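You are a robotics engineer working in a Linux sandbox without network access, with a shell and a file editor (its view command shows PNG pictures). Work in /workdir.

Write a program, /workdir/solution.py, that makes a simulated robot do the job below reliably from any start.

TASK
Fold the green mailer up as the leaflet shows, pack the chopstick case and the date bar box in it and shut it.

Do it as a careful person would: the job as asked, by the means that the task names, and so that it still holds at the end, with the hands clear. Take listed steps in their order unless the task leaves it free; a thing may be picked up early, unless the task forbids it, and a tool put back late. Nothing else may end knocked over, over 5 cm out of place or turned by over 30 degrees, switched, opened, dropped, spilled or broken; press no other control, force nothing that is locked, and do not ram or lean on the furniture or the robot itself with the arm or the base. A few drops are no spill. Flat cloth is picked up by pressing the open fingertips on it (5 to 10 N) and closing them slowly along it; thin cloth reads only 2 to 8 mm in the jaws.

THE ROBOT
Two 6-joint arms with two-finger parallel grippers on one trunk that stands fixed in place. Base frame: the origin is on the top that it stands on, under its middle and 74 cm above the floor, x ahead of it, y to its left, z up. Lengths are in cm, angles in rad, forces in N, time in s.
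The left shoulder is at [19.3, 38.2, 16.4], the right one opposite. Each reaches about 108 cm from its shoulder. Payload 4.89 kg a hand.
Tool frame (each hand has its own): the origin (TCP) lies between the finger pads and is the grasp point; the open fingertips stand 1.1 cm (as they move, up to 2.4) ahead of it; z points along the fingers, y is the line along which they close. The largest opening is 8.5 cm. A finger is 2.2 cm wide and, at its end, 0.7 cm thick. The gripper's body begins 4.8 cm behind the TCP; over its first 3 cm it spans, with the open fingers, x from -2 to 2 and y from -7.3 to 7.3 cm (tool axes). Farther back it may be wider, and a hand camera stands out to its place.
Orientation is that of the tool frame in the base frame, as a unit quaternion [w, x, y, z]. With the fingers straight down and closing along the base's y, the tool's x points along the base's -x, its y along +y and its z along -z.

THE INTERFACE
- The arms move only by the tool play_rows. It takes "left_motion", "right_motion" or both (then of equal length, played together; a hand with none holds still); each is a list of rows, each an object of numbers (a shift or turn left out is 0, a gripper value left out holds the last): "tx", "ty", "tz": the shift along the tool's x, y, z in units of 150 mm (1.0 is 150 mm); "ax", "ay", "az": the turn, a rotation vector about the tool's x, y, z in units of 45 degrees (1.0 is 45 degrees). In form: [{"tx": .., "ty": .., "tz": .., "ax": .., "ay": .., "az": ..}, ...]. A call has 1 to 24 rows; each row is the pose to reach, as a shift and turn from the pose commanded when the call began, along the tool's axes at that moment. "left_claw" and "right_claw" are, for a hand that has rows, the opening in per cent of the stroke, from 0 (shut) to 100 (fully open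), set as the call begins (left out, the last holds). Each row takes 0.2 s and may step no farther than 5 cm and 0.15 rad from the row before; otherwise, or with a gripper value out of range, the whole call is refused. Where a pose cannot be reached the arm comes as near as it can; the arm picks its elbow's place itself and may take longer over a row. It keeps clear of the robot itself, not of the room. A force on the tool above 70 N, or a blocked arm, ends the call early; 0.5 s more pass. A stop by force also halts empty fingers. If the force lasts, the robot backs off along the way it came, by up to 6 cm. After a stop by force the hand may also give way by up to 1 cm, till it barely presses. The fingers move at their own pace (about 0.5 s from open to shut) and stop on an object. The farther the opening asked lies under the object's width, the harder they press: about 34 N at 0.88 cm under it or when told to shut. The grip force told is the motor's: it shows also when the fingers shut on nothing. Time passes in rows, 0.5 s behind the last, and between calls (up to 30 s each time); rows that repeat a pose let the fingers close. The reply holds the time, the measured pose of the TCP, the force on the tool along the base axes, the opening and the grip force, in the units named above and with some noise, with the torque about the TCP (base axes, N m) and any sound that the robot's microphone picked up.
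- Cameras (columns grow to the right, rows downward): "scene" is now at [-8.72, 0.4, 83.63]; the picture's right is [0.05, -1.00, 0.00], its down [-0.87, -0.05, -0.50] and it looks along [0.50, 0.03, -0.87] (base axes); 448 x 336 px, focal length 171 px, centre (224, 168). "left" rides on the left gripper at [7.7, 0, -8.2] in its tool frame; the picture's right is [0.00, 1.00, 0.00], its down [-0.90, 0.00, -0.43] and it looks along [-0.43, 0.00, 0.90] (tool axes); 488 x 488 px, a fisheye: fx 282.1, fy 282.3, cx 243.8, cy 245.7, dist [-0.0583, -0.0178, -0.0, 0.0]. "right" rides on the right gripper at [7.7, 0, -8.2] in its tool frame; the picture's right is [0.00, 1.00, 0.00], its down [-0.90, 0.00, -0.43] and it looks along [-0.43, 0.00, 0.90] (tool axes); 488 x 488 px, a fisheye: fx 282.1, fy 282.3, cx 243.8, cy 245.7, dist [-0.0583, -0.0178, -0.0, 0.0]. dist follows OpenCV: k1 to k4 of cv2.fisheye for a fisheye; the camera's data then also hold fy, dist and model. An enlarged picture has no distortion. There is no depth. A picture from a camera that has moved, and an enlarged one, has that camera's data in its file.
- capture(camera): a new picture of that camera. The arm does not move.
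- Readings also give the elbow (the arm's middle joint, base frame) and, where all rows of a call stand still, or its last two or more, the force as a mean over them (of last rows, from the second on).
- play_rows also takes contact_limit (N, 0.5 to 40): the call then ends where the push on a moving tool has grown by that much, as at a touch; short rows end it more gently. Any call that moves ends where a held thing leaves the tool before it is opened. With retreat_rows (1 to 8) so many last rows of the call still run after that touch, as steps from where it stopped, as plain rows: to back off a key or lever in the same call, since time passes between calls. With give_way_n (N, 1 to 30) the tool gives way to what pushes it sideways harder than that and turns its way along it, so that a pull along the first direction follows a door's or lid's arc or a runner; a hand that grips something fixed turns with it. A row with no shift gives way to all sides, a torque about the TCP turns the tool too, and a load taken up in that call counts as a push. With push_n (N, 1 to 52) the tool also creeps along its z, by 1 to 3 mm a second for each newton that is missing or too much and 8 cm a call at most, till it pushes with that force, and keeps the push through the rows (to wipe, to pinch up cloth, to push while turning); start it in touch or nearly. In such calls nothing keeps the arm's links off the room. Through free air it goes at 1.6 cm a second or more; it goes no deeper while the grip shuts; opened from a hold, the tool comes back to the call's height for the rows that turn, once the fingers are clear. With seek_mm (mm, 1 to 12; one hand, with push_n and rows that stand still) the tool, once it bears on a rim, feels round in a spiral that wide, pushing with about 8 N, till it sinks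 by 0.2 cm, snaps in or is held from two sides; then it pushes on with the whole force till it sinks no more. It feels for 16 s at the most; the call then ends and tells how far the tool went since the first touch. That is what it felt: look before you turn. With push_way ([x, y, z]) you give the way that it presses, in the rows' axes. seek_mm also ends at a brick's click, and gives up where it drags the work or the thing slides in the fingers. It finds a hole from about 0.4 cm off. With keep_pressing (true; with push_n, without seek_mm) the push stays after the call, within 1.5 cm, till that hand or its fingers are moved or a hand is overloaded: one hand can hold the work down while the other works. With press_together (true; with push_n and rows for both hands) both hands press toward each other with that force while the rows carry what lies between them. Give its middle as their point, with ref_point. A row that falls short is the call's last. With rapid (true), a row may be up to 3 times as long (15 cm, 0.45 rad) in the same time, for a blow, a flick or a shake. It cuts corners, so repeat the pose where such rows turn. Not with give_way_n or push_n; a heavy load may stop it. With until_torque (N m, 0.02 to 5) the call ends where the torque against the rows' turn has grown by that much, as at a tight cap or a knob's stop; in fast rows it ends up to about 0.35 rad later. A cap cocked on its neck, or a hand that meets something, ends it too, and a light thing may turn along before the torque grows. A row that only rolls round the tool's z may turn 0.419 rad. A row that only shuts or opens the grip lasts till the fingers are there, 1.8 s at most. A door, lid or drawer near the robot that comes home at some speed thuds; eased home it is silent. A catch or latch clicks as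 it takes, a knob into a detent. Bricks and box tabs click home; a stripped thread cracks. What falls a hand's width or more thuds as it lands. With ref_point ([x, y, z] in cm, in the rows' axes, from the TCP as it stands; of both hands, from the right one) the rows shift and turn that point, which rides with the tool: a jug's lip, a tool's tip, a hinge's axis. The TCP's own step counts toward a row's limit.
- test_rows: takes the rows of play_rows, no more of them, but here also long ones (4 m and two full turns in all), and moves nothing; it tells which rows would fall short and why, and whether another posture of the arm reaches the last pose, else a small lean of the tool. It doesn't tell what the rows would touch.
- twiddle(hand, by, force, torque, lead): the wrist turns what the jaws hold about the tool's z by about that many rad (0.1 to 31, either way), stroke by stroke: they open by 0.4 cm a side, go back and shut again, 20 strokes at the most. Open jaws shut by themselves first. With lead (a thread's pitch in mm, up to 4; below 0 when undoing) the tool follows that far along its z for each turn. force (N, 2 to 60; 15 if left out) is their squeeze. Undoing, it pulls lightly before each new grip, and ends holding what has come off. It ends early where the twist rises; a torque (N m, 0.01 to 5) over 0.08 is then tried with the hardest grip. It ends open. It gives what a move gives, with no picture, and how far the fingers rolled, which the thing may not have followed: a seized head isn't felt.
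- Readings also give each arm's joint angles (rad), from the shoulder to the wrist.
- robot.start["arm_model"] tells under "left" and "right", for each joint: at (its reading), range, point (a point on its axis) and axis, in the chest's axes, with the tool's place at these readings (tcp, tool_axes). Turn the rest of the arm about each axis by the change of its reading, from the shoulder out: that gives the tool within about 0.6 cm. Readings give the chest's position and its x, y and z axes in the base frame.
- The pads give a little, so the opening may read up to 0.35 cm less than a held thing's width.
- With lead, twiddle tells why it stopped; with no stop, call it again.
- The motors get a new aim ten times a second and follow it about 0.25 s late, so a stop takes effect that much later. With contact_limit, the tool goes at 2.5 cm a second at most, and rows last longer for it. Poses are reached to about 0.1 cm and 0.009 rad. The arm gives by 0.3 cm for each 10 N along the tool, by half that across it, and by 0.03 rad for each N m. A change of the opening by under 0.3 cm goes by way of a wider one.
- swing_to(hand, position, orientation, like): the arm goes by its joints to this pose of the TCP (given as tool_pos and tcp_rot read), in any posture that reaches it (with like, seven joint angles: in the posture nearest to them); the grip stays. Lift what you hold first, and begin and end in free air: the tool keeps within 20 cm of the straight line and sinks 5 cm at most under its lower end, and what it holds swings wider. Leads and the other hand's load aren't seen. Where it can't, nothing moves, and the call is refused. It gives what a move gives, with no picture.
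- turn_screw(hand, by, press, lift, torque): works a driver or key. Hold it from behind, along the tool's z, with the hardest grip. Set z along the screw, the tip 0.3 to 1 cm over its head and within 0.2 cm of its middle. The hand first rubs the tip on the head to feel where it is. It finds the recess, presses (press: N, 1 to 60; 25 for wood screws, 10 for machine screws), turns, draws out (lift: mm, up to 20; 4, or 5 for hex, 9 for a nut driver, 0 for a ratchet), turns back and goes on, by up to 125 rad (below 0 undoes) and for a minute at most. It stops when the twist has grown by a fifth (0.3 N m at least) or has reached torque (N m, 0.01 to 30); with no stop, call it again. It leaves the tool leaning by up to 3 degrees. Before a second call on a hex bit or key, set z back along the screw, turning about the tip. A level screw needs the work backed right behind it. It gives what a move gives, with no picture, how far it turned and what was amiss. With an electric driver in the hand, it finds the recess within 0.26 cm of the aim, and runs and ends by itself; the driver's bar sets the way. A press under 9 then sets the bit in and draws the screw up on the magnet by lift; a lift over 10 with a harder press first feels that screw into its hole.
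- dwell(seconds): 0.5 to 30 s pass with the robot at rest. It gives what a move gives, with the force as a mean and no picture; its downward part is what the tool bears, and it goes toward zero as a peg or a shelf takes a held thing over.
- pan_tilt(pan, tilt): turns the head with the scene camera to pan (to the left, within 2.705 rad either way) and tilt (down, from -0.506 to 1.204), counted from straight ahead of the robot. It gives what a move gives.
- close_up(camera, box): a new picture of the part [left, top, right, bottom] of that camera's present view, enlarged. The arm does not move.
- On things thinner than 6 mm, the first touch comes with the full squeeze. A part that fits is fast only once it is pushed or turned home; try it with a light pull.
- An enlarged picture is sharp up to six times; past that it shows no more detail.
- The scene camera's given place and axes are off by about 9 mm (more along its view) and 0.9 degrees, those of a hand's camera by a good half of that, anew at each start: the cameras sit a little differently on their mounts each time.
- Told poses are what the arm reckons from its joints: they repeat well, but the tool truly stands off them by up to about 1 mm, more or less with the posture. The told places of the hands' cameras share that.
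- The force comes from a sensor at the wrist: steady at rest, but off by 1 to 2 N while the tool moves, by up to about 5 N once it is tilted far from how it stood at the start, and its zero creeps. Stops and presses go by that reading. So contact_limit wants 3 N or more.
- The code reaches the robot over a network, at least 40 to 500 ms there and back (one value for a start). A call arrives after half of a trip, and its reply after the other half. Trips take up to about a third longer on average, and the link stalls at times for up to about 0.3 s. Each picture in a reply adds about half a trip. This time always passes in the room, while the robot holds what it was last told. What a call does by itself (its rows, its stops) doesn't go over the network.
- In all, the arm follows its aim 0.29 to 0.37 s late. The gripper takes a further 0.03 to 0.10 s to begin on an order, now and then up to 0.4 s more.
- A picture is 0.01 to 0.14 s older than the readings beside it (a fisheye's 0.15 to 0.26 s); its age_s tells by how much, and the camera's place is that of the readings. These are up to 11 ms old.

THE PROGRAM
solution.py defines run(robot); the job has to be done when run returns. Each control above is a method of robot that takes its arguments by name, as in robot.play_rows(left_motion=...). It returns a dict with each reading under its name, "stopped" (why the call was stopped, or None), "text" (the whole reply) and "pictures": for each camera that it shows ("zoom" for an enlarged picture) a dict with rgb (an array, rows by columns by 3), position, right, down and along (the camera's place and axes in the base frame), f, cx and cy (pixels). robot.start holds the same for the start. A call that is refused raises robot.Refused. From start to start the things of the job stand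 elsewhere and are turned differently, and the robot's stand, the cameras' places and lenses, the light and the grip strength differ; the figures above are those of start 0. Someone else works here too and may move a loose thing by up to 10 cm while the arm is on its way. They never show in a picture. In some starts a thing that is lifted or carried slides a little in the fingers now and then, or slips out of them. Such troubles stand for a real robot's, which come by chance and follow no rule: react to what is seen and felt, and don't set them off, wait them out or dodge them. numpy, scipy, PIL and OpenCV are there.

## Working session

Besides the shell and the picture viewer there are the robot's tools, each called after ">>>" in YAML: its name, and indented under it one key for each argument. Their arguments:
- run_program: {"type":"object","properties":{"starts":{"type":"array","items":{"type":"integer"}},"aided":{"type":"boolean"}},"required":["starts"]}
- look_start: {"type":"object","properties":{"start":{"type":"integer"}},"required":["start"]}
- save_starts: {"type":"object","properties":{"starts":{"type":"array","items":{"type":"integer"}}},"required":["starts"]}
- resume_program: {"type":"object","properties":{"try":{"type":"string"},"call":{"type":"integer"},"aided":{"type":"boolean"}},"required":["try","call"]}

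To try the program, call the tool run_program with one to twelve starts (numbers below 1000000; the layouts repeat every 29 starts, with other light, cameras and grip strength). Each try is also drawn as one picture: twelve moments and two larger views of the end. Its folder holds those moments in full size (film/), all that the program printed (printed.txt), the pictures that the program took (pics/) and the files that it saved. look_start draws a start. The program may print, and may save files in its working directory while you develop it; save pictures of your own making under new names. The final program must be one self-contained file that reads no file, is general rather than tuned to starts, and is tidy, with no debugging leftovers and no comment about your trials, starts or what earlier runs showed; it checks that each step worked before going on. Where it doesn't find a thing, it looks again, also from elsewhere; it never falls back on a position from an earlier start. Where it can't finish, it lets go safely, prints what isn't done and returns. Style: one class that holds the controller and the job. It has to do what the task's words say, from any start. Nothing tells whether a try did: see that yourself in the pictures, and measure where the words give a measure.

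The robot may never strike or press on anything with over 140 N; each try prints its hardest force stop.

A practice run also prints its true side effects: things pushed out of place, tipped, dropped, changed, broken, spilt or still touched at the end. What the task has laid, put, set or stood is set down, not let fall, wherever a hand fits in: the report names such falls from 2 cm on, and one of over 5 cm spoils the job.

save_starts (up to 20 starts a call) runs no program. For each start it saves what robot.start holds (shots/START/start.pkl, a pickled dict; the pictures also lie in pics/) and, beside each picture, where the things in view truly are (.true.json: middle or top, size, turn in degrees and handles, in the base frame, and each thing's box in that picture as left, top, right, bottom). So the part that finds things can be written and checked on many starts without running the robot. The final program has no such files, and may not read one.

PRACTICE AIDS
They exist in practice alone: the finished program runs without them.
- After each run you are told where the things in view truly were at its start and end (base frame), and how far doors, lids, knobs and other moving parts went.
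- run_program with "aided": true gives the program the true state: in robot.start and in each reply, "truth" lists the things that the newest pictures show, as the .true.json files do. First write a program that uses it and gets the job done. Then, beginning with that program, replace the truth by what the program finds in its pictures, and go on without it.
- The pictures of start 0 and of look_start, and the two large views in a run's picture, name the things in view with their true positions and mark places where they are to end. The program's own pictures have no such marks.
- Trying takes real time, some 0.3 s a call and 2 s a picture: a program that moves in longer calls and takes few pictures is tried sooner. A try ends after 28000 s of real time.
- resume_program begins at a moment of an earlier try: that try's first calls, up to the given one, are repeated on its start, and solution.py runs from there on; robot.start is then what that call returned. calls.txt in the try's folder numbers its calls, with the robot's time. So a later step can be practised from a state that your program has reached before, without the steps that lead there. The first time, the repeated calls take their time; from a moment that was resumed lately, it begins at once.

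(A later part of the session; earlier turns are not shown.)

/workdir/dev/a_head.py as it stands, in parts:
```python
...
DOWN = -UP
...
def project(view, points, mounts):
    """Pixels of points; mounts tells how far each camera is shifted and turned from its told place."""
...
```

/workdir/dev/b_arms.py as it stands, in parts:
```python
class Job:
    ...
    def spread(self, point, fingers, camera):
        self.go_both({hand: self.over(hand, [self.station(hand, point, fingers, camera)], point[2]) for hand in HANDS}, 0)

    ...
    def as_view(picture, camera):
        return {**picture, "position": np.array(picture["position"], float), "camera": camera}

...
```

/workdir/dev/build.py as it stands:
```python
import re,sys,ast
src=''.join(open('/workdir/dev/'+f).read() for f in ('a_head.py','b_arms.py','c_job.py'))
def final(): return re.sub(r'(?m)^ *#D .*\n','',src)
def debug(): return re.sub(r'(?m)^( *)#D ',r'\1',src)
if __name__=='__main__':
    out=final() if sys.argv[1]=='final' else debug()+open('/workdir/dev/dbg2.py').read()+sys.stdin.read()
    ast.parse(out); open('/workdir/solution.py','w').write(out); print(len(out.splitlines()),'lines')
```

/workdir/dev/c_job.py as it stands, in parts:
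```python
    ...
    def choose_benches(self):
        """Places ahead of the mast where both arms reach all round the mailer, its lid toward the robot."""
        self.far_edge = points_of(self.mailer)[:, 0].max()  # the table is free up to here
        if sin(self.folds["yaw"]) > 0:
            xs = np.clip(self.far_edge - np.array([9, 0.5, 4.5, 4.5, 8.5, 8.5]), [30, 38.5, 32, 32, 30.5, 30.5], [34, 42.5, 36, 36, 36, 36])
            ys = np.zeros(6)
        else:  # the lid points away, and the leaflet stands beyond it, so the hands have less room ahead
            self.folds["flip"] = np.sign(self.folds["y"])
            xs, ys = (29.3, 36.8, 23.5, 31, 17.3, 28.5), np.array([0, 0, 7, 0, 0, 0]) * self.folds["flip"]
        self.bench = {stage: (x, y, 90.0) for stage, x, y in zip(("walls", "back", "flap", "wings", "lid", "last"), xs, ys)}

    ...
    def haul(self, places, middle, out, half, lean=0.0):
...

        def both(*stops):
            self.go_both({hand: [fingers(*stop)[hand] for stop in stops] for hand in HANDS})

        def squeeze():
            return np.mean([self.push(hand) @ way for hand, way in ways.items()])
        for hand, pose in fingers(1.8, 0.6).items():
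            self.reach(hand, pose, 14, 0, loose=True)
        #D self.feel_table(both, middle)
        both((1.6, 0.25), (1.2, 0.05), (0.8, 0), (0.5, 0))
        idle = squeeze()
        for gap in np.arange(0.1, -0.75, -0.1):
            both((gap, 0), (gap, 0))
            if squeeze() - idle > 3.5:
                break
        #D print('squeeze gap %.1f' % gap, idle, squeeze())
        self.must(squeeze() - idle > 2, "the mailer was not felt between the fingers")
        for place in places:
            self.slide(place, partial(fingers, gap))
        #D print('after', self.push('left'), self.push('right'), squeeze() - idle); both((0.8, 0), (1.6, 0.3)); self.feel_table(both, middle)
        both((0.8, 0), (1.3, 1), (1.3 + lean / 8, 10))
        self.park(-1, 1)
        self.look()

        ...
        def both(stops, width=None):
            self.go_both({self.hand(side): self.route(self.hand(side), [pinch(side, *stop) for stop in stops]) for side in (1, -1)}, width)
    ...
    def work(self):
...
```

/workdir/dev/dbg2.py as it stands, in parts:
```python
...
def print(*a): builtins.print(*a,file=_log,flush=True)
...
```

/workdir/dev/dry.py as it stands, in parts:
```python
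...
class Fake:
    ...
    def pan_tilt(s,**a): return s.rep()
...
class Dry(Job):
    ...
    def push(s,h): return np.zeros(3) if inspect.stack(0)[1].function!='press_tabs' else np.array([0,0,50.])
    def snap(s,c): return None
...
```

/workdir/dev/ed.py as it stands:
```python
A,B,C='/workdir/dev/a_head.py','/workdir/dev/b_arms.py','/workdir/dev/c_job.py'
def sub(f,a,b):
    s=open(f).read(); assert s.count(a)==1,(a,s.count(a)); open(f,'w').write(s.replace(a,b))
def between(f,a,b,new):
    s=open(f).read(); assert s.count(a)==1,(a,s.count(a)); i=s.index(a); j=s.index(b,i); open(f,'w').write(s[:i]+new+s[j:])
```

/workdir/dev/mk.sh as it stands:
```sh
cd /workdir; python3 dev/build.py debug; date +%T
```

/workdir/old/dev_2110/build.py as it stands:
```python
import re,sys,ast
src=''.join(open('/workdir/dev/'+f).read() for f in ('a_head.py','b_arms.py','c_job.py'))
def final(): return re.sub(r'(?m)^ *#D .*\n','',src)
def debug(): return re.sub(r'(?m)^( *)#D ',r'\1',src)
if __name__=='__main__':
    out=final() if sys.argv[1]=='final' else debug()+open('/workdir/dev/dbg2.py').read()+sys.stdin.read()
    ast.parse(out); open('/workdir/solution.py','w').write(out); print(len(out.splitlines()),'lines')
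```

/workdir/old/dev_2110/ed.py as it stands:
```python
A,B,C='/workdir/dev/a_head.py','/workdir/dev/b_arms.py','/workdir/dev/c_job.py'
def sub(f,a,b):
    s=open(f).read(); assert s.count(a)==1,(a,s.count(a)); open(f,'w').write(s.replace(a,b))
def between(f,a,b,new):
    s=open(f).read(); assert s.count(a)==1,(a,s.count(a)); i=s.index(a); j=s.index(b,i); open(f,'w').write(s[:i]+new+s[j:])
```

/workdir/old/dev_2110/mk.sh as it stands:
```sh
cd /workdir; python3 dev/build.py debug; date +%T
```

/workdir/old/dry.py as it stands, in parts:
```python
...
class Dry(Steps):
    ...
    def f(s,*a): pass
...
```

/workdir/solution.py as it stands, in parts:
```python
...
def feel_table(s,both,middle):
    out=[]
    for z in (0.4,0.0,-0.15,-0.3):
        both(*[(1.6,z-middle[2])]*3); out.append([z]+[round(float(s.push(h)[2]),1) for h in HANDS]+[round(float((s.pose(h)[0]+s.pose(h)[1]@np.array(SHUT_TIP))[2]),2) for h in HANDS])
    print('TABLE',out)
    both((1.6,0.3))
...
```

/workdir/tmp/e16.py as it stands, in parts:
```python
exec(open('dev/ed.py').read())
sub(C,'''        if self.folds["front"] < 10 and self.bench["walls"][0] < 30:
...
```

```bash
cd /workdir && python3 - <<'E'
exec(open('dev/ed.py').read())
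sub(C,"""        #D self.feel_table(both, middle)
""","")
sub(C,"""        #D print('after', self.push('left'), self.push('right'), squeeze() - idle); both((0.8, 0), (1.6, 0.3)); self.feel_table(both, middle)
""","")
E
cat tmp/dB.py; cat dev/dry.py; cat runs/047_start73/printed.txt | head; time python3 tmp/dB.py 15 23 25
```

```text
exec(open('dev/dry.py').read())
LEAF=True; Fake.LIM.update(y=-70,x=-62,elx=-40)
src=build.final().split('\n')
for k in map(int,sys.argv[1:]):
    r=Fake(k); b=Dry(r,k); print(k,[b.folds[k] for k in PLACE])
    b.work()
    print(k,b.notes,b.folds['flip']); r.report()
    for k,v in getattr(r,'why',{}).items(): print(k,v[0],v[1],v[3],src[v[2][0]-1].strip()[:60])
import pickle, inspect, json, sys, numpy as np
sys.path.insert(0,'/workdir/dev'); import build
exec(build.final())
np.set_printoptions(precision=1,suppress=True,linewidth=200)
LEAF=False
def seg(X,a,c):
    t=np.clip((X-a)@(c-a)/((c-a)@(c-a)),0,1); return np.linalg.norm(X-a-t[:,None]*(c-a),axis=1).min()
def margins(o,hand,q):
    k=1 if hand=='left' else -1
    p,R,pts,ax=o.forward(hand,q)
    L=lambda a,b:np.linspace(a,b,8); sh=pts[1]; c=np.array([6,42*k,sh[2]]); el=pts[3]; el2=el+(sh-c)-((el-c)@ax[1])*ax[1]; foot=np.array([6,42*k,0.]); grip=L(pts[6],p-R[:,2]*5); cam=p+R@[7.7,0,-9]
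    m=min(seg(L(pts[5],pts[6]),sh,el2)-14.2,seg(grip,c,sh)-12.5,seg(cam[None],c,sh)-10.1,seg(grip,foot,foot+[0,0,8])-17,seg(pts[4][None],foot,foot+[0,0,18])-14.4)
    cn=pts[6]-R[:,2]*((pts[6]-pts[5])@R[:,2]); e=lambda a,b,d:a+unit(a-b)*d
    X=np.vstack([L(pts[3],pts[4]),L(e(pts[4],pts[5],2),pts[5]),L(e(pts[5],cn,2.5),cn),L(e(cn,pts[6],2.5),pts[6]),L(pts[6],p),cam])
    A=np.vstack([X,el2]); o.big=getattr(o,'big',{}); o.big[hand]=np.vstack([L(foot,c),L(c,e(sh,c,1.5)),L(sh,el2),L(e(el2,el,1.5),el)])
    H=np.array([[0,0,2.4],[1.1,0,2.4],[-1.1,0,2.4],[2,7,-5],[-2,7,-5],[2,-7,-5],[-2,-7,-5],[10,2,-6],[10,-2,-6],[10,0,-11],[-5.5,0,-7],[-5.5,0,-13]])@R.T+p
    def board(P): # distance to the leaflet's face
        a,c=np.array([44.5,0.]),np.array([63.5,26.5]); Q=P[:,::2]; t=np.clip((Q-a)@(c-a)/((c-a)@(c-a)),0,1); d=Q-a-t[:,None]*(c-a)
        return np.minimum(np.linalg.norm(d,axis=1)*np.where((d[:,0]>0)&(t<1),-1,1),69-P[:,0])
    LL=np.r_[board(H),board(X[:-9])-6,board(X[-9:-3])-4.5]; lf=LL.min(); o.part=(int(LL.argmin())-12,np.vstack([H,X])[LL.argmin()].round())
    return dict(leaf=lf if LEAF else 99,m=m,elx=min(el[0],el2[0]),y=-(A[:,1]*k).max(),x=-A[:,0].max(),z=np.vstack([pts[4:],cam+[0,0,3]])[:,2].min(),q6=175-abs(np.degrees(q[6])),mast=np.linalg.norm(X[:,:2],axis=1).min()),X
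class Fake:
    class Refused(Exception): pass
    def __init__(s,k):
        s.start=pickle.load(open(f'/workdir/shots/{k}/start.pkl','rb')); s.o=Job(s.start and s); s.cmd=dict(s.o.aim); s.o.start_y=truth(k)['green mailer']['centre'][1]; s.q={h:np.array(s.start[h+'_joint angles']) for h in HANDS}
        s.w={h:8.5 for h in HANDS}; s.t=0; s.log={}; s.X={h:margins(s.o,h,s.q[h])[1] for h in HANDS}
    def rep(s):
        r={'clock':s.t,'stopped':None,'text':'every row is in reach'}
        for h in HANDS:
            x,y,z,w=Rotation.from_matrix(s.cmd[h][1]).as_quat()
            r.update({h+'_tool_pos':s.cmd[h][0],h+'_tcp_rot':[w,x,y,z],h+'_contact_force':[0,0,0],h+'_ft_torque':[0,0,0],h+'_gripper_width':s.w[h],h+'_joint angles':s.q[h]})
        return r
    def dwell(s,seconds): s.t+=seconds+.5; return s.rep()
    def play_rows(s,**a):
        names=[f.function for f in inspect.stack(0)][::-1]; i=max([0]+[j for j,n in enumerate(names) if n in ('main','work','do','fold_walls','turn_round')]); tag=names[i+1]
        if not s.log or not list(s.log)[-1].endswith(':'+tag): s.log[f'{len(s.log)}:{tag}']={}
        D=s.log[list(s.log)[-1]]; c0=dict(s.cmd); n=0
        for h in HANDS:
            if h+'_claw' in a: s.w[h]=a[h+'_claw']*.085
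        for j in range(24):
            for h in HANDS:
                rows=a.get(h+'_motion') or []
                if j>=len(rows): continue
                n=j+1; r=rows[j]; p,R=c0[h]
                s.cmd[h]=(p+R@np.array([r['tx'],r['ty'],r['tz']])*15,R@Rotation.from_rotvec(np.array([r['ax'],r['ay'],r['az']])*np.pi/4).as_matrix())
                s.q[h]=s.o.follow(h,[s.cmd[h]],s.q[h])[0]; M,s.X[h]=margins(s.o,h,s.q[h])
                M['miss']=-np.linalg.norm(s.o.forward(h,s.q[h])[0]-s.cmd[h][0]); dd=np.linalg.norm(s.X['left'][:,None]-s.X['right'][None],axis=2); M['other']=dd.min(); oh=HANDS[h=='left']; dist=lambda a,b:np.linalg.norm(a[:,None]-b[None],axis=2).min(); M['arm']=min(dist(s.X[h],s.o.big[oh]),dist(s.o.big[h],s.X[oh])); M['wrist']=min(dd[:32].min(),dd[:,:32].min())
                if M['leaf']<min(D.get(h[0]+'.leaf',9),2): s.why=getattr(s,'why',{}); s.why[list(s.log)[-1],h[0]]=(round(M['leaf'],1),s.o.part,[f.lineno for f in inspect.stack(0)][::-1][i+1:i+3],s.cmd[h][0].round())
                if M['y']<min(D.get(h[0]+'.y',0),-47.6) and LEAF and h=='left' and s.o.start_y<0: s.why=getattr(s,'why',{}); s.why[list(s.log)[-1],'y']=(round(M['y'],1),s.X[h][s.X[h][:,1].argmax()].round(),[f.lineno for f in inspect.stack(0)][::-1][i+1:i+3],s.cmd[h][0].round())
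                if M['m']<min(D.get(h[0]+'.m',9),1) and LEAF: s.why=getattr(s,'why',{}); s.why[list(s.log)[-1],'m']=(round(M['m'],1),h,[f.lineno for f in inspect.stack(0)][::-1][i+1:i+3],s.cmd[h][0].round())
                for k,v in M.items(): D[h[0]+'.'+k]=min(D.get(h[0]+'.'+k,1e9),v)
        s.t+=.2*n+.7; return s.rep()
    LIM=dict(leaf=2,m=1.5,elx=-17,y=-58,x=-62,z=7,q6=5,mast=11,miss=-.2,other=8.5,wrist=9,arm=12.5)
    def report(s,full=False):
        for n,D in s.log.items():
            bad=' '.join('%s %.1f'%(k,v) for k,v in D.items() if full or v<s.LIM[k[2:]])
            if bad: print('  ',n,bad)
        print('   t',round(s.t))
    def test_rows(s,**a):
        (k,rows),=a.items(); h=k[:-7]; p,R=s.cmd[h]; q=s.q[h]; last=s.cmd[h]
        for r in rows:
            pose=(p+R@np.array([r['tx'],r['ty'],r['tz']])*15,R@Rotation.from_rotvec(np.array([r['ax'],r['ay'],r['az']])*np.pi/4).as_matrix())
            q=s.o.follow(h,line(last,pose),q)[-1]; last=pose; M=margins(s.o,h,q)[0]
            if np.linalg.norm(margins(s.o,h,q)[1][:,None]-np.vstack([s.X[HANDS[h=='left']],s.o.big[HANDS[h=='left']]])[None],axis=2).min()<11 or M['m']<-.15 or M['mast']<9.5 or np.degrees(q[3])>163.5 or np.linalg.norm(s.o.forward(h,q)[0]-pose[0])>.3: return {'text':'fall short'}
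        return {'text':'ok'}
    def pan_tilt(s,**a): return s.rep()
def truth(k):
    T={}
    for f in (f'/workdir/shots/{k}/pics/000_{c}.true.json' for c in ('scene','left','right')): T.update({t['name']:t for t in json.load(open(f))['things']})
    return T
class Dry(Job):
    def __init__(s,r,k):
        super().__init__(r); s.T=truth(k)
        for th,n in ((s.mailer,'green mailer'),(s.bar,'date bar box'),(s.case,'chopstick case')):
            if n in s.T: th.state.update(zip(PLACE,(*s.T[n]['centre'][:2],s.T[n]['yaw'])))
        s.notes=[]
    def must(s,ok,what):
        if not ok and ('out of reach' in what or 'be taken' in what): raise Trouble(what)
    def survey(s):
        for p,camera in (((42,30,26),V),((29,13,22),U),((32,13,22),-U),((30,12,22),V)): s.spread(p,DOWN,camera)
        s.choose_benches()
    def find(s,item): s.spread(*LOOKOUTS[0],-U)
    def look(s,*a,**k): return 0
    def glance(s): pass
    def check_loads(s): pass
    def push(s,h): return np.zeros(3) if inspect.stack(0)[1].function!='press_tabs' else np.array([0,0,50.])
    def snap(s,c): return None
    def press_tabs(s,side): super().press_tabs(side) if s.heard else 0; s.heard='click click'; return super().press_tabs(side)
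    def fit(s,*a): return 1
    def search(s,item,*a):
        item.state.update(zip(PLACE,(*s.at((0,-.5 if item is s.bar else -2,0))[:2],s.folds['yaw']))); return 1
    def do(s,action,wanted): s.heard=''; action(); s.park(1,-1)
    def shove(s,item):
        hand,c,al,ac=s.lie(item); op=s.play; got=[]
        def play(paths,*a,**k):
            if k.get('contact_limit')==15: got.extend([paths[hand][-1][0]-s.aim[hand][0],s.aim[hand][0]+s.aim[hand][1]@SHUT_TIP-c])
            return op(paths,*a,**k)
        s.play=play; super().shove(item); del s.play; d=got[0]-1.0*unit(got[0]); e=c+d
        if abs(d@ac)>5 and abs(got[1]@al)>2: e=c+ac*2; item.state['yaw']+=35*np.sign(np.cross(got[1],d)[2])
        s.notes.append((item.colour[0],c[:2].round(),'shove',e[:2].round(),'room %.1f'%s.room(item,e,al))); item.state.update(x=e[0],y=e[1])
    def move_aside(s,item,style):
        s.notes.append((item.colour[0],np.array([item.state[k] for k in PLACE]).round(),style[1:])); super().move_aside(item,style); s.notes.append(int(item.state['y']))
15 [10.0, -17.4, -99.0]
15 [('y', array([ 20., -44.]), 'shove', array([ 17., -51.]), 'room 5.6'), ('y', array([ 17., -51.]), 'shove', array([ 21., -41.]), 'room 1.5'), ('y', array([ 21., -41.,  68.]), (40, 1)), -46, ('r', array([  24.,   13., -168.]), (25, 0)), 35] -1.0
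   0:survey r.y -88.7
   1:clear_bench r.m 0.7
   3:haul l.leaf 1.0 r.m 1.4
   7:fold_front l.leaf 1.2
   9:tuck_ears r.leaf 0.7 r.m 0.8
   11:tuck_ears l.leaf 0.7 l.m 0.9
   25:fold_flap l.leaf 1.0
   27:fold_wings r.leaf -0.6 l.leaf -0.6
   28:park r.leaf 0.1 l.leaf 0.1
   29:tuck_flap r.m 1.0
   t 811
('0:survey', 'y') -48.1 [-6. 48. 57.] [29. 13. 22.] 
('1:clear_bench', 'y') -47.7 [28. 48. 32.] [30. 35.  6.] self.ready(item, True)
('1:clear_bench', 'm') 0.7 right [ 19. -49.   3.] self.ready(item, True)
('3:haul', 'l') 1.0 (-5, array([49., -5.,  8.])) [40. -9.  2.] both((0.8, 0), (1.3, 1), (1.3 + lean / 8, 10))
('7:fold_front', 'l') 1.2 (-10, array([44.,  6.,  2.])) [43.  6.  4.] self.reach(hand, front(22), 11, 0)
('9:tuck_ears', 'm') 0.8 right [ 19. -16.   4.] self.tuck_ear(side, end)
('9:tuck_ears', 'r') 0.7 (-6, array([ 49., -13.,   7.])) [ 40. -15.   4.] self.tuck_ear(side, end)
('11:tuck_ears', 'm') 0.9 left [19. 16.  4.] self.tuck_ear(side, end)
('11:tuck_ears', 'l') 0.7 (-8, array([49., 13.,  7.])) [40. 15.  4.] self.tuck_ear(side, end)
('23:pack', 'y') -47.7 [28. 48. 32.] [30. 35.  6.] self.must(any(self.take(item, self.ready(item)) for _ in ran
('25:fold_flap', 'y') -49.0 [-2. 49. 57.] [25.  6. 29.] self.reach(hand, pinch(start, 7.5), 29, 5)
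('25:fold_flap', 'l') 1.0 (8, array([54.,  8., 26.])) [20. -3. 19.] self.go(hand, [pinch(flap) for flap in sweep(start, 100, 6)]
('27:fold_wings', 'l') -0.6 (24, array([52., 11., 20.])) [26. 12. 13.] self.go_both({self.hand(side): [shifted(self.aim[self.hand(s
('27:fold_wings', 'r') -0.6 (24, array([ 52., -11.,  20.])) [ 26. -12.  13.] self.go_both({self.hand(side): [shifted(self.aim[self.hand(s
('28:park', 'r') 0.1 (24, array([ 52., -15.,  21.])) [ 26. -16.  14.] self.go(hand, self.over(hand, [pose], 14), 0)
('28:park', 'l') 0.1 (24, array([52., 15., 21.])) [26. 16. 14.] self.go(hand, self.over(hand, [pose], 14), 0)
23 [11.6, -23.3, -94.0]
23 [('r', array([20., 17., 71.]), (25, 0)), 35] -1.0
   0:survey r.y -88.7
   3:haul l.leaf 1.0 r.m 1.4
   7:fold_front l.leaf 1.2
   9:tuck_ears r.leaf 0.7 r.m 0.9
   11:tuck_ears l.leaf 0.7 l.m 0.9
   25:fold_flap l.leaf 1.0
   27:fold_wings r.leaf -0.6 l.leaf -0.6
   28:park r.leaf 0.1 l.leaf 0.1
   29:tuck_flap r.m 1.1
   t 777
('0:survey', 'y') -48.1 [-6. 48. 57.] [29. 13. 22.] 
('1:clear_bench', 'y') -47.7 [28. 48. 50.] [30. 35. 24.] self.ready(item, True)
('3:haul', 'l') 1.0 (-5, array([49., -5.,  8.])) [40. -9.  2.] both((0.8, 0), (1.3, 1), (1.3 + lean / 8, 10))
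('7:fold_front', 'l') 1.2 (-10, array([44.,  6.,  2.])) [43.  6.  4.] self.reach(hand, front(22), 11, 0)
('9:tuck_ears', 'm') 0.9 right [ 19. -16.   4.] self.tuck_ear(side, end)
('9:tuck_ears', 'r') 0.7 (-6, array([ 49., -13.,   7.])) [ 40. -15.   4.] self.tuck_ear(side, end)
('11:tuck_ears', 'm') 0.9 left [19. 16.  4.] self.tuck_ear(side, end)
('11:tuck_ears', 'l') 0.7 (-8, array([49., 13.,  7.])) [40. 15.  4.] self.tuck_ear(side, end)
('23:pack', 'y') -47.7 [28. 48. 32.] [30. 35.  6.] self.must(any(self.take(item, self.ready(item)) for _ in ran
('25:fold_flap', 'y') -49.0 [-2. 49. 57.] [25.  6. 29.] self.reach(hand, pinch(start, 7.5), 29, 5)
('25:fold_flap', 'l') 1.0 (8, array([54.,  8., 26.])) [20. -3. 19.] self.go(hand, [pinch(flap) for flap in sweep(start, 100, 6)]
('27:fold_wings', 'l') -0.6 (24, array([52., 11., 20.])) [26. 12. 13.] self.go_both({self.hand(side): [shifted(self.aim[self.hand(s
('27:fold_wings', 'r') -0.6 (24, array([ 52., -11.,  20.])) [ 26. -12.  13.] self.go_both({self.hand(side): [shifted(self.aim[self.hand(s
('28:park', 'r') 0.1 (24, array([ 52., -15.,  21.])) [ 26. -16.  14.] self.go(hand, self.over(hand, [pose], 14), 0)
('28:park', 'l') 0.1 (24, array([52., 15., 21.])) [26. 16. 14.] self.go(hand, self.over(hand, [pose], 14), 0)
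25 [12.1, 18.0, -99.0]
25 [('y', array([ 29.,  -9., -10.]), (25, 0)), -35] 1.0
   0:survey l.y -77.8
   3:haul r.leaf 1.0 l.leaf 1.9 l.m 1.4
   7:fold_front r.leaf 1.2
   9:tuck_ears l.leaf 0.7 l.m 0.9
   11:tuck_ears r.leaf 0.7 r.m 0.8
   25:fold_flap r.leaf 1.0
   27:fold_wings l.leaf -0.6 r.leaf -0.6
   28:park l.leaf 0.1 r.leaf 0.1
   29:tuck_flap l.m 1.1
   t 771
('3:haul', 'l') 1.9 (-9, array([48., 26.,  8.])) [40. 25.  3.] both((1.6, 0.25), (1.2, 0.05), (0.8, 0), (0.5, 0))
('3:haul', 'r') 1.0 (-4, array([49., -3.,  8.])) [41.  4.  2.] self.slide(place, partial(fingers, gap))
('7:fold_front', 'r') 1.2 (-10, array([44., -6.,  2.])) [43. -6.  4.] self.reach(hand, front(22), 11, 0)
('9:tuck_ears', 'm') 0.9 left [19. 16.  4.] self.tuck_ear(side, end)
('9:tuck_ears', 'l') 0.7 (-8, array([49., 13.,  7.])) [40. 15.  4.] self.tuck_ear(side, end)
('11:tuck_ears', 'm') 0.8 right [ 19. -16.   4.] self.tuck_ear(side, end)
('11:tuck_ears', 'r') 0.7 (-6, array([ 49., -13.,   7.])) [ 40. -15.   4.] self.tuck_ear(side, end)
('25:fold_flap', 'r') 1.0 (8, array([54., -8., 26.])) [20.  3. 19.] self.go(hand, [pinch(flap) for flap in sweep(start, 100, 6)]
('27:fold_wings', 'l') -0.6 (24, array([52., 11., 20.])) [26. 12. 13.] self.go_both({self.hand(side): [shifted(self.aim[self.hand(s
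('27:fold_wings', 'r') -0.6 (24, array([ 52., -11.,  20.])) [ 26. -12.  13.] self.go_both({self.hand(side): [shifted(self.aim[self.hand(s
('28:park', 'l') 0.1 (24, array([52., 15., 21.])) [26. 16. 14.] self.go(hand, self.over(hand, [pose], 14), 0)
('28:park', 'r') 0.1 (24, array([ 52., -15.,  21.])) [ 26. -16.  14.] self.go(hand, self.over(hand, [pose], 14), 0)
real	0m15.583s
user	0m15.656s
sys	0m0.076s
```

```bash
cd /workdir && cat > tmp/dW.py <<'E'
exec(open('dev/dry.py').read())
LEAF=True; Fake.LIM.update(y=-70,x=-62,elx=-40)
om=margins
def margins(o,hand,q):
    M,X=om(o,hand,q); st=inspect.stack(0); names=[f.function for f in st]
    if 'fold_wings' in names and hand=='right' and 'play_rows' in names:
        ln=st[names.index('fold_wings')].lineno; LOG.setdefault(ln,[]).append((round(float(M['leaf']),1),round(float(M['m']),1),round(float(M['mast']),1)))
    return M,X
LOG={}
src=build.final().split('\n')
r=Fake(23); b=Dry(r,23); b.work()
for k,v in LOG.items(): print(src[k-1].strip()[:70],'\n    leaf',[a[0] for a in v][::max(len(v)//8,1)],v[-1][0],'m',min(a[1] for a in v),'mast',min(a[2] for a in v))
E
python3 tmp/dW.py; grep -n "" runs/047_start73/printed.txt | head; grep -E "lid down|creased|wings in|^ ?r \[|^-- " runs/047_start73/log.txt | tail -12
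```

```text
self.reach(self.hand(side), pinch(side, turn, rest, 5.5), 20, 4, loose 
    leaf [14.7, 16.1, 18.1, 19.9, 21.4, 22.8, 24.3, 25.2, 25.8] 25.8 m 9.1 mast 26.1
self.go_both({self.hand(side): [pinch(side, turn, rest)] for side, tur 
    leaf [24.4, 22.9] 22.9 m 5.4 mast 26.0
self.go_both({hand: [self.aim[hand]] * 3 for hand in HANDS}, 0) 
    leaf [22.9, 22.9, 22.9] 22.9 m 5.4 mast 26.0
both([(0, shut) for shut in sweep(rest, 40, 6)]) 
    leaf [22.9, 21.6, 20.2, 18.8, 17.4, 16.1, 14.7, 13.5, 11.8] 11.8 m 5.4 mast 26.0
self.slide(self.bench["lid"], lambda: {self.hand(side): pinch(side, 0, 
    leaf [11.8, 12.7, 13.7, 14.6, 15.5, 16.4, 17.4, 18.3, 19.2, 20.2, 21.1, 22.0, 22.9] 22.9 m 7.1 mast 21.6
both([(0, shut) for shut in sweep(40, 72, 6)]) 
    leaf [22.9, 20.0, 17.0, 14.1, 11.3, 8.7, 6.2] 6.2 m 7.1 mast 21.6
both([(0, shut) for shut in sweep(72, 30, 7)] + [(turn, np.interp(turn 
    leaf [6.2, 16.8, 25.7, 25.0, 24.8, 22.4, 19.4, 18.0] 18.0 m 6.0 mast 19.7
both([(96, shut) for shut in sweep(18, 36, 5)] + [(94, 40), (94, 43)]) 
    leaf [18.0, 15.2, 12.4, 9.7, 7.1, 4.8, 3.2] 3.2 m 19.1 mast 19.7
both([(94, 43)] * 3, 1.8) 
    leaf [3.2, 3.2, 3.2] 3.2 m 20.7 mast 22.3
both([(94, 43, back) for back in (2, 4, 6)]) 
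    leaf [2.0, 0.7, -0.6] -0.6 m 21.9 mast 24.0
self.go_both({self.hand(side): [shifted(self.aim[self.hand(side)], sel 
    leaf [-0.6, -0.6] -0.6 m 19.5 mast 28.9
-- 9 done t=784.5
-- 10 done t=834.9
-- 11 done t=890.0
creased l [-11.9  -0.9   9.4] F [ 3.  4. 12.] w 0.5
 r [12.  -0.7  9.4] F [2. 4. 6.] w 0.5
wings in l [-8.9  1.3 13.3] F [2. 1. 2.] w 0.32
 r [ 8.9  1.6 13.4] F [ 1.  2. -2.] w 0.32
lid down l [-9.  -0.9 10.6] F [3. 2. 3.] w 0.32
 r [ 9.  -0.7 10.7] F [ 2.  4. -1.] w 0.29
-- 12 done t=955.8
 r [2.1 7.6 5. ] F [ 4.  6. -2.] w 0.0
-- 13 done t=1045.0
```

```bash
cd /workdir && python3 - <<'E'
exec(open('dev/ed.py').read())
sub(C,"31, 17.3, 28.5","31, 15.5, 28.5")
E
python3 tmp/dB.py 23 25 | grep -E "^ +2[5-9]|^ +3[0-9]|'2[6-9]:"; python3 - <<'E'
exec(open('/workdir/dev/ed.py').read())
sub(C,"31, 15.5, 28.5","31, 16.3, 28.5")
E
python3 tmp/dB.py 23 25 | grep -E "^ +2[5-9]|^ +3[0-9]|'2[6-9]:"
```

```text
   25:fold_flap l.leaf 1.0
   27:fold_wings r.leaf 0.9 l.leaf 0.9
   28:park r.leaf 1.6 l.leaf 1.6
   29:tuck_flap r.m 1.1
('27:fold_wings', 'l') 0.9 (24, array([50., 11., 20.])) [24. 12. 13.] self.go_both({self.hand(side): [shifted(self.aim[self.hand(s
('27:fold_wings', 'r') 0.9 (24, array([ 50., -11.,  20.])) [ 24. -12.  13.] self.go_both({self.hand(side): [shifted(self.aim[self.hand(s
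('28:park', 'r') 1.6 (24, array([ 50., -15.,  21.])) [ 24. -16.  14.] self.go(hand, self.over(hand, [pose], 14), 0)
('28:park', 'l') 1.6 (24, array([50., 15., 21.])) [24. 16. 14.] self.go(hand, self.over(hand, [pose], 14), 0)
   25:fold_flap r.leaf 1.0
   27:fold_wings l.leaf 0.9 r.leaf 0.9
   28:park l.leaf 1.6 r.leaf 1.6
   29:tuck_flap l.m 1.1
('27:fold_wings', 'l') 0.9 (24, array([50., 11., 20.])) [24. 12. 13.] self.go_both({self.hand(side): [shifted(self.aim[self.hand(s
('27:fold_wings', 'r') 0.9 (24, array([ 50., -11.,  20.])) [ 24. -12.  13.] self.go_both({self.hand(side): [shifted(self.aim[self.hand(s
('28:park', 'l') 1.6 (24, array([50., 15., 21.])) [24. 16. 14.] self.go(hand, self.over(hand, [pose], 14), 0)
('28:park', 'r') 1.6 (24, array([ 50., -15.,  21.])) [ 24. -16.  14.] self.go(hand, self.over(hand, [pose], 14), 0)
   25:fold_flap l.leaf 1.0
   27:fold_wings r.leaf 0.2 l.leaf 0.2
   28:park r.leaf 0.9 l.leaf 0.9
   29:tuck_flap r.m 1.1
('27:fold_wings', 'l') 0.2 (24, array([51., 11., 20.])) [25. 12. 13.] self.go_both({self.hand(side): [shifted(self.aim[self.hand(s
('27:fold_wings', 'r') 0.2 (24, array([ 51., -11.,  20.])) [ 25. -12.  13.] self.go_both({self.hand(side): [shifted(self.aim[self.hand(s
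('28:park', 'r') 0.9 (24, array([ 51., -15.,  21.])) [ 25. -16.  14.] self.go(hand, self.over(hand, [pose], 14), 0)
('28:park', 'l') 0.9 (24, array([51., 15., 21.])) [25. 16. 14.] self.go(hand, self.over(hand, [pose], 14), 0)
   25:fold_flap r.leaf 1.0
   27:fold_wings l.leaf 0.2 r.leaf 0.2
   28:park l.leaf 0.9 r.leaf 0.9
   29:tuck_flap l.m 1.1
('27:fold_wings', 'l') 0.2 (24, array([51., 11., 20.])) [25. 12. 13.] self.go_both({self.hand(side): [shifted(self.aim[self.hand(s
('27:fold_wings', 'r') 0.2 (24, array([ 51., -11.,  20.])) [ 25. -12.  13.] self.go_both({self.hand(side): [shifted(self.aim[self.hand(s
('28:park', 'l') 0.9 (24, array([51., 15., 21.])) [25. 16. 14.] self.go(hand, self.over(hand, [pose], 14), 0)
('28:park', 'r') 0.9 (24, array([ 51., -15.,  21.])) [ 25. -16.  14.] self.go(hand, self.over(hand, [pose], 14), 0)
```

```bash
cd /workdir && python3 - <<'E'
exec(open('/workdir/dev/ed.py').read())
sub(C,"31, 16.3, 28.5","31, 15.5, 28.5")
E
ls pics tmp/*.png | head -60; grep -l -i leaflet tmp/*.py | head
```

```text
tmp/g.png
tmp/m.png
tmp/m1.png

pics:
tmp/c_job_047.py
tmp/e13.py
```

```bash
cd /workdir && cat > tmp/pL.txt <<'E'
def main(b,robot):
    b.spread((42,40,26),DOWN,V)
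    robot.pan_tilt(pan=0.1,tilt=0.85)
    r=robot.capture(camera='scene'); v=b.as_view(r['pictures']['scene'],'scene')
    t=[t for t in r['truth'] if t['name']=='leaflet'][0]; print(t)
    l,tp,rt,bt=t['box']
    robot.close_up(camera='scene',box=[int(l),int(tp),int(rt),int(bt)])
E
bash dev/mk.sh < tmp/pL.txt
```

```text
1440 lines
00:45:48
```

>>> run_program:
  starts: [25]
  aided: true

```text
start 25: the program ran to its end; ended at 5 s after 4 calls; force stops 0; side effects: none; picture: runs/049_start25/film.png
truly, at the start (base frame, cm): green mailer middle [12.1, 18.0, 0.2], turned -99.0 degrees; chopstick case middle [28.0, 48.7, 1.0], turned 2.0 degrees; green mailer inside top [12.4, 18.0, 0.3], turned -99.0 degrees; date bar box middle [28.9, -9.3, 1.0], turned -10.0 degrees; leaflet middle [54.8, 12.0, 13.3], turned -92.0 degrees; green mailer tuck flap middle [40.3, 13.6, 0.2], turned to -0.0 degrees (shut 90.0, open 0.0); green mailer right lid wing middle [29.4, 3.5, 0.2], turned to 0.0 degrees (shut 90.0, open 0.0); green mailer lid middle [31.2, 15.0, 0.2], turned to -0.0 degrees (shut 90.0, open 0.0); mug middle [57.5, 67.0, 4.8], turned -102.0 degrees; green mailer left lid wing middle [33.1, 26.6, 0.2], turned to 0.0 degrees (shut 90.0, open 0.0); green mailer right back ear middle [19.6, 3.8, 0.2], turned to 0.0 degrees (shut 90.0, open 0.0); green mailer back wall middle [21.7, 16.5, 0.2], turned to -0.0 degrees (shut 90.0, open 0.0); green mailer left back ear middle [23.5, 29.3, 0.2], turned to 0.0 degrees (shut 90.0, open 0.0)
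truly, at the end (base frame, cm): green mailer middle [12.1, 18.0, 0.2], turned -99.0 degrees; chopstick case middle [28.0, 48.7, 1.0], turned 2.0 degrees; green mailer inside top [12.4, 18.0, 0.3], turned -99.0 degrees; date bar box middle [28.9, -9.3, 1.0], turned -10.0 degrees; chocolate bar middle [57.5, -41.0, 0.7], turned -78.0 degrees; green mailer left lid wing middle [33.1, 26.6, 0.2], turned to 0.0 degrees (shut 90.0, open 0.0); green mailer left back ear middle [23.5, 29.3, 0.2], turned to 0.0 degrees (shut 90.0, open 0.0); leaflet middle [54.8, 12.0, 13.3], turned -92.0 degrees; green mailer tuck flap middle [40.3, 13.6, 0.2], turned to -0.0 degrees (shut 90.0, open 0.0); green mailer left inner wall middle [15.3, 38.8, 0.2], turned to 0.0 degrees (shut 90.0, open 0.0); green mailer lid middle [31.2, 15.0, 0.2], turned to -0.0 degrees (shut 90.0, open 0.0); green mailer left wall top middle [14.7, 35.2, 0.2], turned to 0.0 degrees (shut 90.0, open 0.0); green mailer left outer wall middle [14.2, 31.6, 0.2], turned to 0.0 degrees (shut 90.0, open 0.0); mug middle [57.5, 67.0, 4.8], turned -102.0 degrees; green mailer back wall middle [21.7, 16.5, 0.2], turned to -0.0 degrees (shut 90.0, open 0.0)
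truly, parts that move: green mailer tuck flap turns from 90 (shut) to 0 (open) degrees: -0 at the start, -0 to -0 on the way, -0 at the end; green mailer right lid wing turns from 90 (shut) to 0 (open) degrees: 0 at the start, 0 to 0 on the way, 0 at the end; green mailer lid turns from 90 (shut) to 0 (open) degrees: -0 at the start, -0 to -0 on the way, -0 at the end; green mailer left lid wing turns from 90 (shut) to 0 (open) degrees: 0 at the start, 0 to 0 on the way, 0 at the end; green mailer right back ear turns from 90 (shut) to 0 (open) degrees: 0 at the start, 0 to 0 on the way, 0 at the end; green mailer back wall turns from 90 (shut) to 0 (open) degrees: -0 at the start, -0 to -0 on the way, -0 at the end; green mailer left back ear turns from 90 (shut) to 0 (open) degrees: 0 at the start, 0 to 0 on the way, 0 at the end; green mailer left inner wall turns from 90 (shut) to 0 (open) degrees: 0 at the start, 0 to 0 on the way, 0 at the end
```

```bash
cd /workdir && cat runs/049_start25/log.txt; ls runs/049_start25/pics
```

```text
{'name': 'leaflet', 'centre': [54.8, 12.0, 13.3], 'size': [42.0, 19.3, 26.5], 'yaw': -92.0, 'tilt': 0, 'foot_top_z': [0.0, 26.5]}
FAILED KeyError('box') ['main:1439']
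 l [42.  39.9 23.6] F [ 0.  0. -0.] w 0.0
 r [ 42.  -40.   23.6] F [-0. -0. -0.] w 0.0
  t=3 err [-12.1 -18. ]99.0  
000_left.json
000_left.png
000_right.json
000_right.png
000_scene.json
000_scene.png
003_scene.json
003_scene.png
004_scene.json
004_scene.png
```

```bash
cd /workdir && cat > tmp/pL.txt <<'E'
def main(b,robot):
    b.spread((42,45,26),DOWN,V)
    robot.pan_tilt(pan=0.1,tilt=0.85)
    v=b.snap('scene')
    px=project(v,np.array([[x,y,z] for x,z in ((45,0),(64,26.5)) for y in (-10,34)],float),b.mounts)
    robot.close_up(camera='scene',box=[int(a) for a in np.r_[px.min(0),px.max(0)]])
E
bash dev/mk.sh < tmp/pL.txt
```

```text
1439 lines
00:47:29
```

>>> run_program:
  starts: [25]
  aided: true

```text
start 25: the program ran to its end; ended at 5 s after 4 calls; force stops 0; side effects: none; picture: runs/050_start25/film.png
truly, at the start (base frame, cm): green mailer middle [12.1, 18.0, 0.2], turned -99.0 degrees; chopstick case middle [28.0, 48.7, 1.0], turned 2.0 degrees; green mailer inside top [12.4, 18.0, 0.3], turned -99.0 degrees; date bar box middle [28.9, -9.3, 1.0], turned -10.0 degrees; leaflet middle [54.8, 12.0, 13.3], turned -92.0 degrees; green mailer tuck flap middle [40.3, 13.6, 0.2], turned to -0.0 degrees (shut 90.0, open 0.0); green mailer right lid wing middle [29.4, 3.5, 0.2], turned to 0.0 degrees (shut 90.0, open 0.0); green mailer lid middle [31.2, 15.0, 0.2], turned to -0.0 degrees (shut 90.0, open 0.0); mug middle [57.5, 67.0, 4.8], turned -102.0 degrees; green mailer left lid wing middle [33.1, 26.6, 0.2], turned to 0.0 degrees (shut 90.0, open 0.0); green mailer right back ear middle [19.6, 3.8, 0.2], turned to 0.0 degrees (shut 90.0, open 0.0); green mailer back wall middle [21.7, 16.5, 0.2], turned to -0.0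 degrees (shut 90.0, open 0.0); green mailer left back ear middle [23.5, 29.3, 0.2], turned to 0.0 degrees (shut 90.0, open 0.0)
truly, at the end (base frame, cm): green mailer middle [12.1, 18.0, 0.2], turned -99.0 degrees; chopstick case middle [28.0, 48.7, 1.0], turned 2.0 degrees; green mailer inside top [12.4, 18.0, 0.3], turned -99.0 degrees; date bar box middle [28.9, -9.3, 1.0], turned -10.0 degrees; chocolate bar middle [57.5, -41.0, 0.7], turned -78.0 degrees; green mailer left lid wing middle [33.1, 26.6, 0.2], turned to 0.0 degrees (shut 90.0, open 0.0); green mailer left back ear middle [23.5, 29.3, 0.2], turned to 0.0 degrees (shut 90.0, open 0.0); mug middle [57.5, 67.0, 4.8], turned -102.0 degrees; green mailer left inner wall middle [15.3, 38.8, 0.2], turned to 0.0 degrees (shut 90.0, open 0.0); green mailer left wall top middle [14.7, 35.2, 0.2], turned to 0.0 degrees (shut 90.0, open 0.0); leaflet middle [54.8, 12.0, 13.3], turned -92.0 degrees; green mailer left outer wall middle [14.2, 31.6, 0.2], turned to 0.0 degrees (shut 90.0, open 0.0); green mailer tuck flap middle [40.3, 13.6, 0.2], turned to -0.0 degrees (shut 90.0, open 0.0); green mailer lid middle [31.2, 15.0, 0.2], turned to -0.0 degrees (shut 90.0, open 0.0); lid middle [57.5, -81.0, 10.7], turned -102.0 degrees; green mailer back wall middle [21.7, 16.5, 0.2], turned to -0.0 degrees (shut 90.0, open 0.0)
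truly, parts that move: green mailer tuck flap turns from 90 (shut) to 0 (open) degrees: -0 at the start, -0 to -0 on the way, -0 at the end; green mailer right lid wing turns from 90 (shut) to 0 (open) degrees: 0 at the start, 0 to 0 on the way, 0 at the end; green mailer lid turns from 90 (shut) to 0 (open) degrees: -0 at the start, -0 to -0 on the way, -0 at the end; green mailer left lid wing turns from 90 (shut) to 0 (open) degrees: 0 at the start, 0 to 0 on the way, 0 at the end; green mailer right back ear turns from 90 (shut) to 0 (open) degrees: 0 at the start, 0 to 0 on the way, 0 at the end; green mailer back wall turns from 90 (shut) to 0 (open) degrees: -0 at the start, -0 to -0 on the way, -0 at the end; green mailer left back ear turns from 90 (shut) to 0 (open) degrees: 0 at the start, 0 to 0 on the way, 0 at the end; green mailer left inner wall turns from 90 (shut) to 0 (open) degrees: 0 at the start, 0 to 0 on the way, 0 at the end
```

```bash
cd /workdir && ls runs/050_start25/pics; cp runs/050_start25/pics/*zoom.png tmp/leaf.png
```

```text
000_left.json
000_left.png
000_right.json
000_right.png
000_scene.json
000_scene.png
003_scene.json
003_scene.png
004_zoom.json
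004_zoom.png
```

View /workdir/tmp/leaf.png

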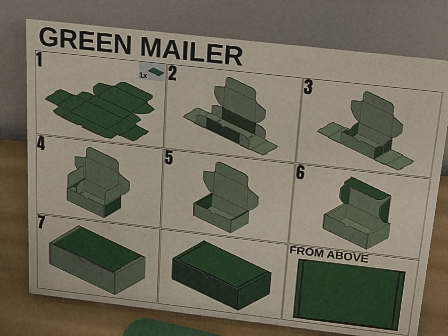

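```bash
cd /workdir && python3 dev/build.py final && cp solution.py tmp/final_051.py && grep -n "#D\|print(\|open(\|truth" solution.py; python3 -m pyflakes solution.py 2>&1 | head; awk 'length>140' solution.py | wc -l
```

```text
1333 lines
1314:                print("Starting a step again:", trouble)
1328:            print("Stopped because %s. Not done: %s." % (trouble, "; ".join(name for name, _, _ in todo)))
python3.13: No module named pyflakes
1
```

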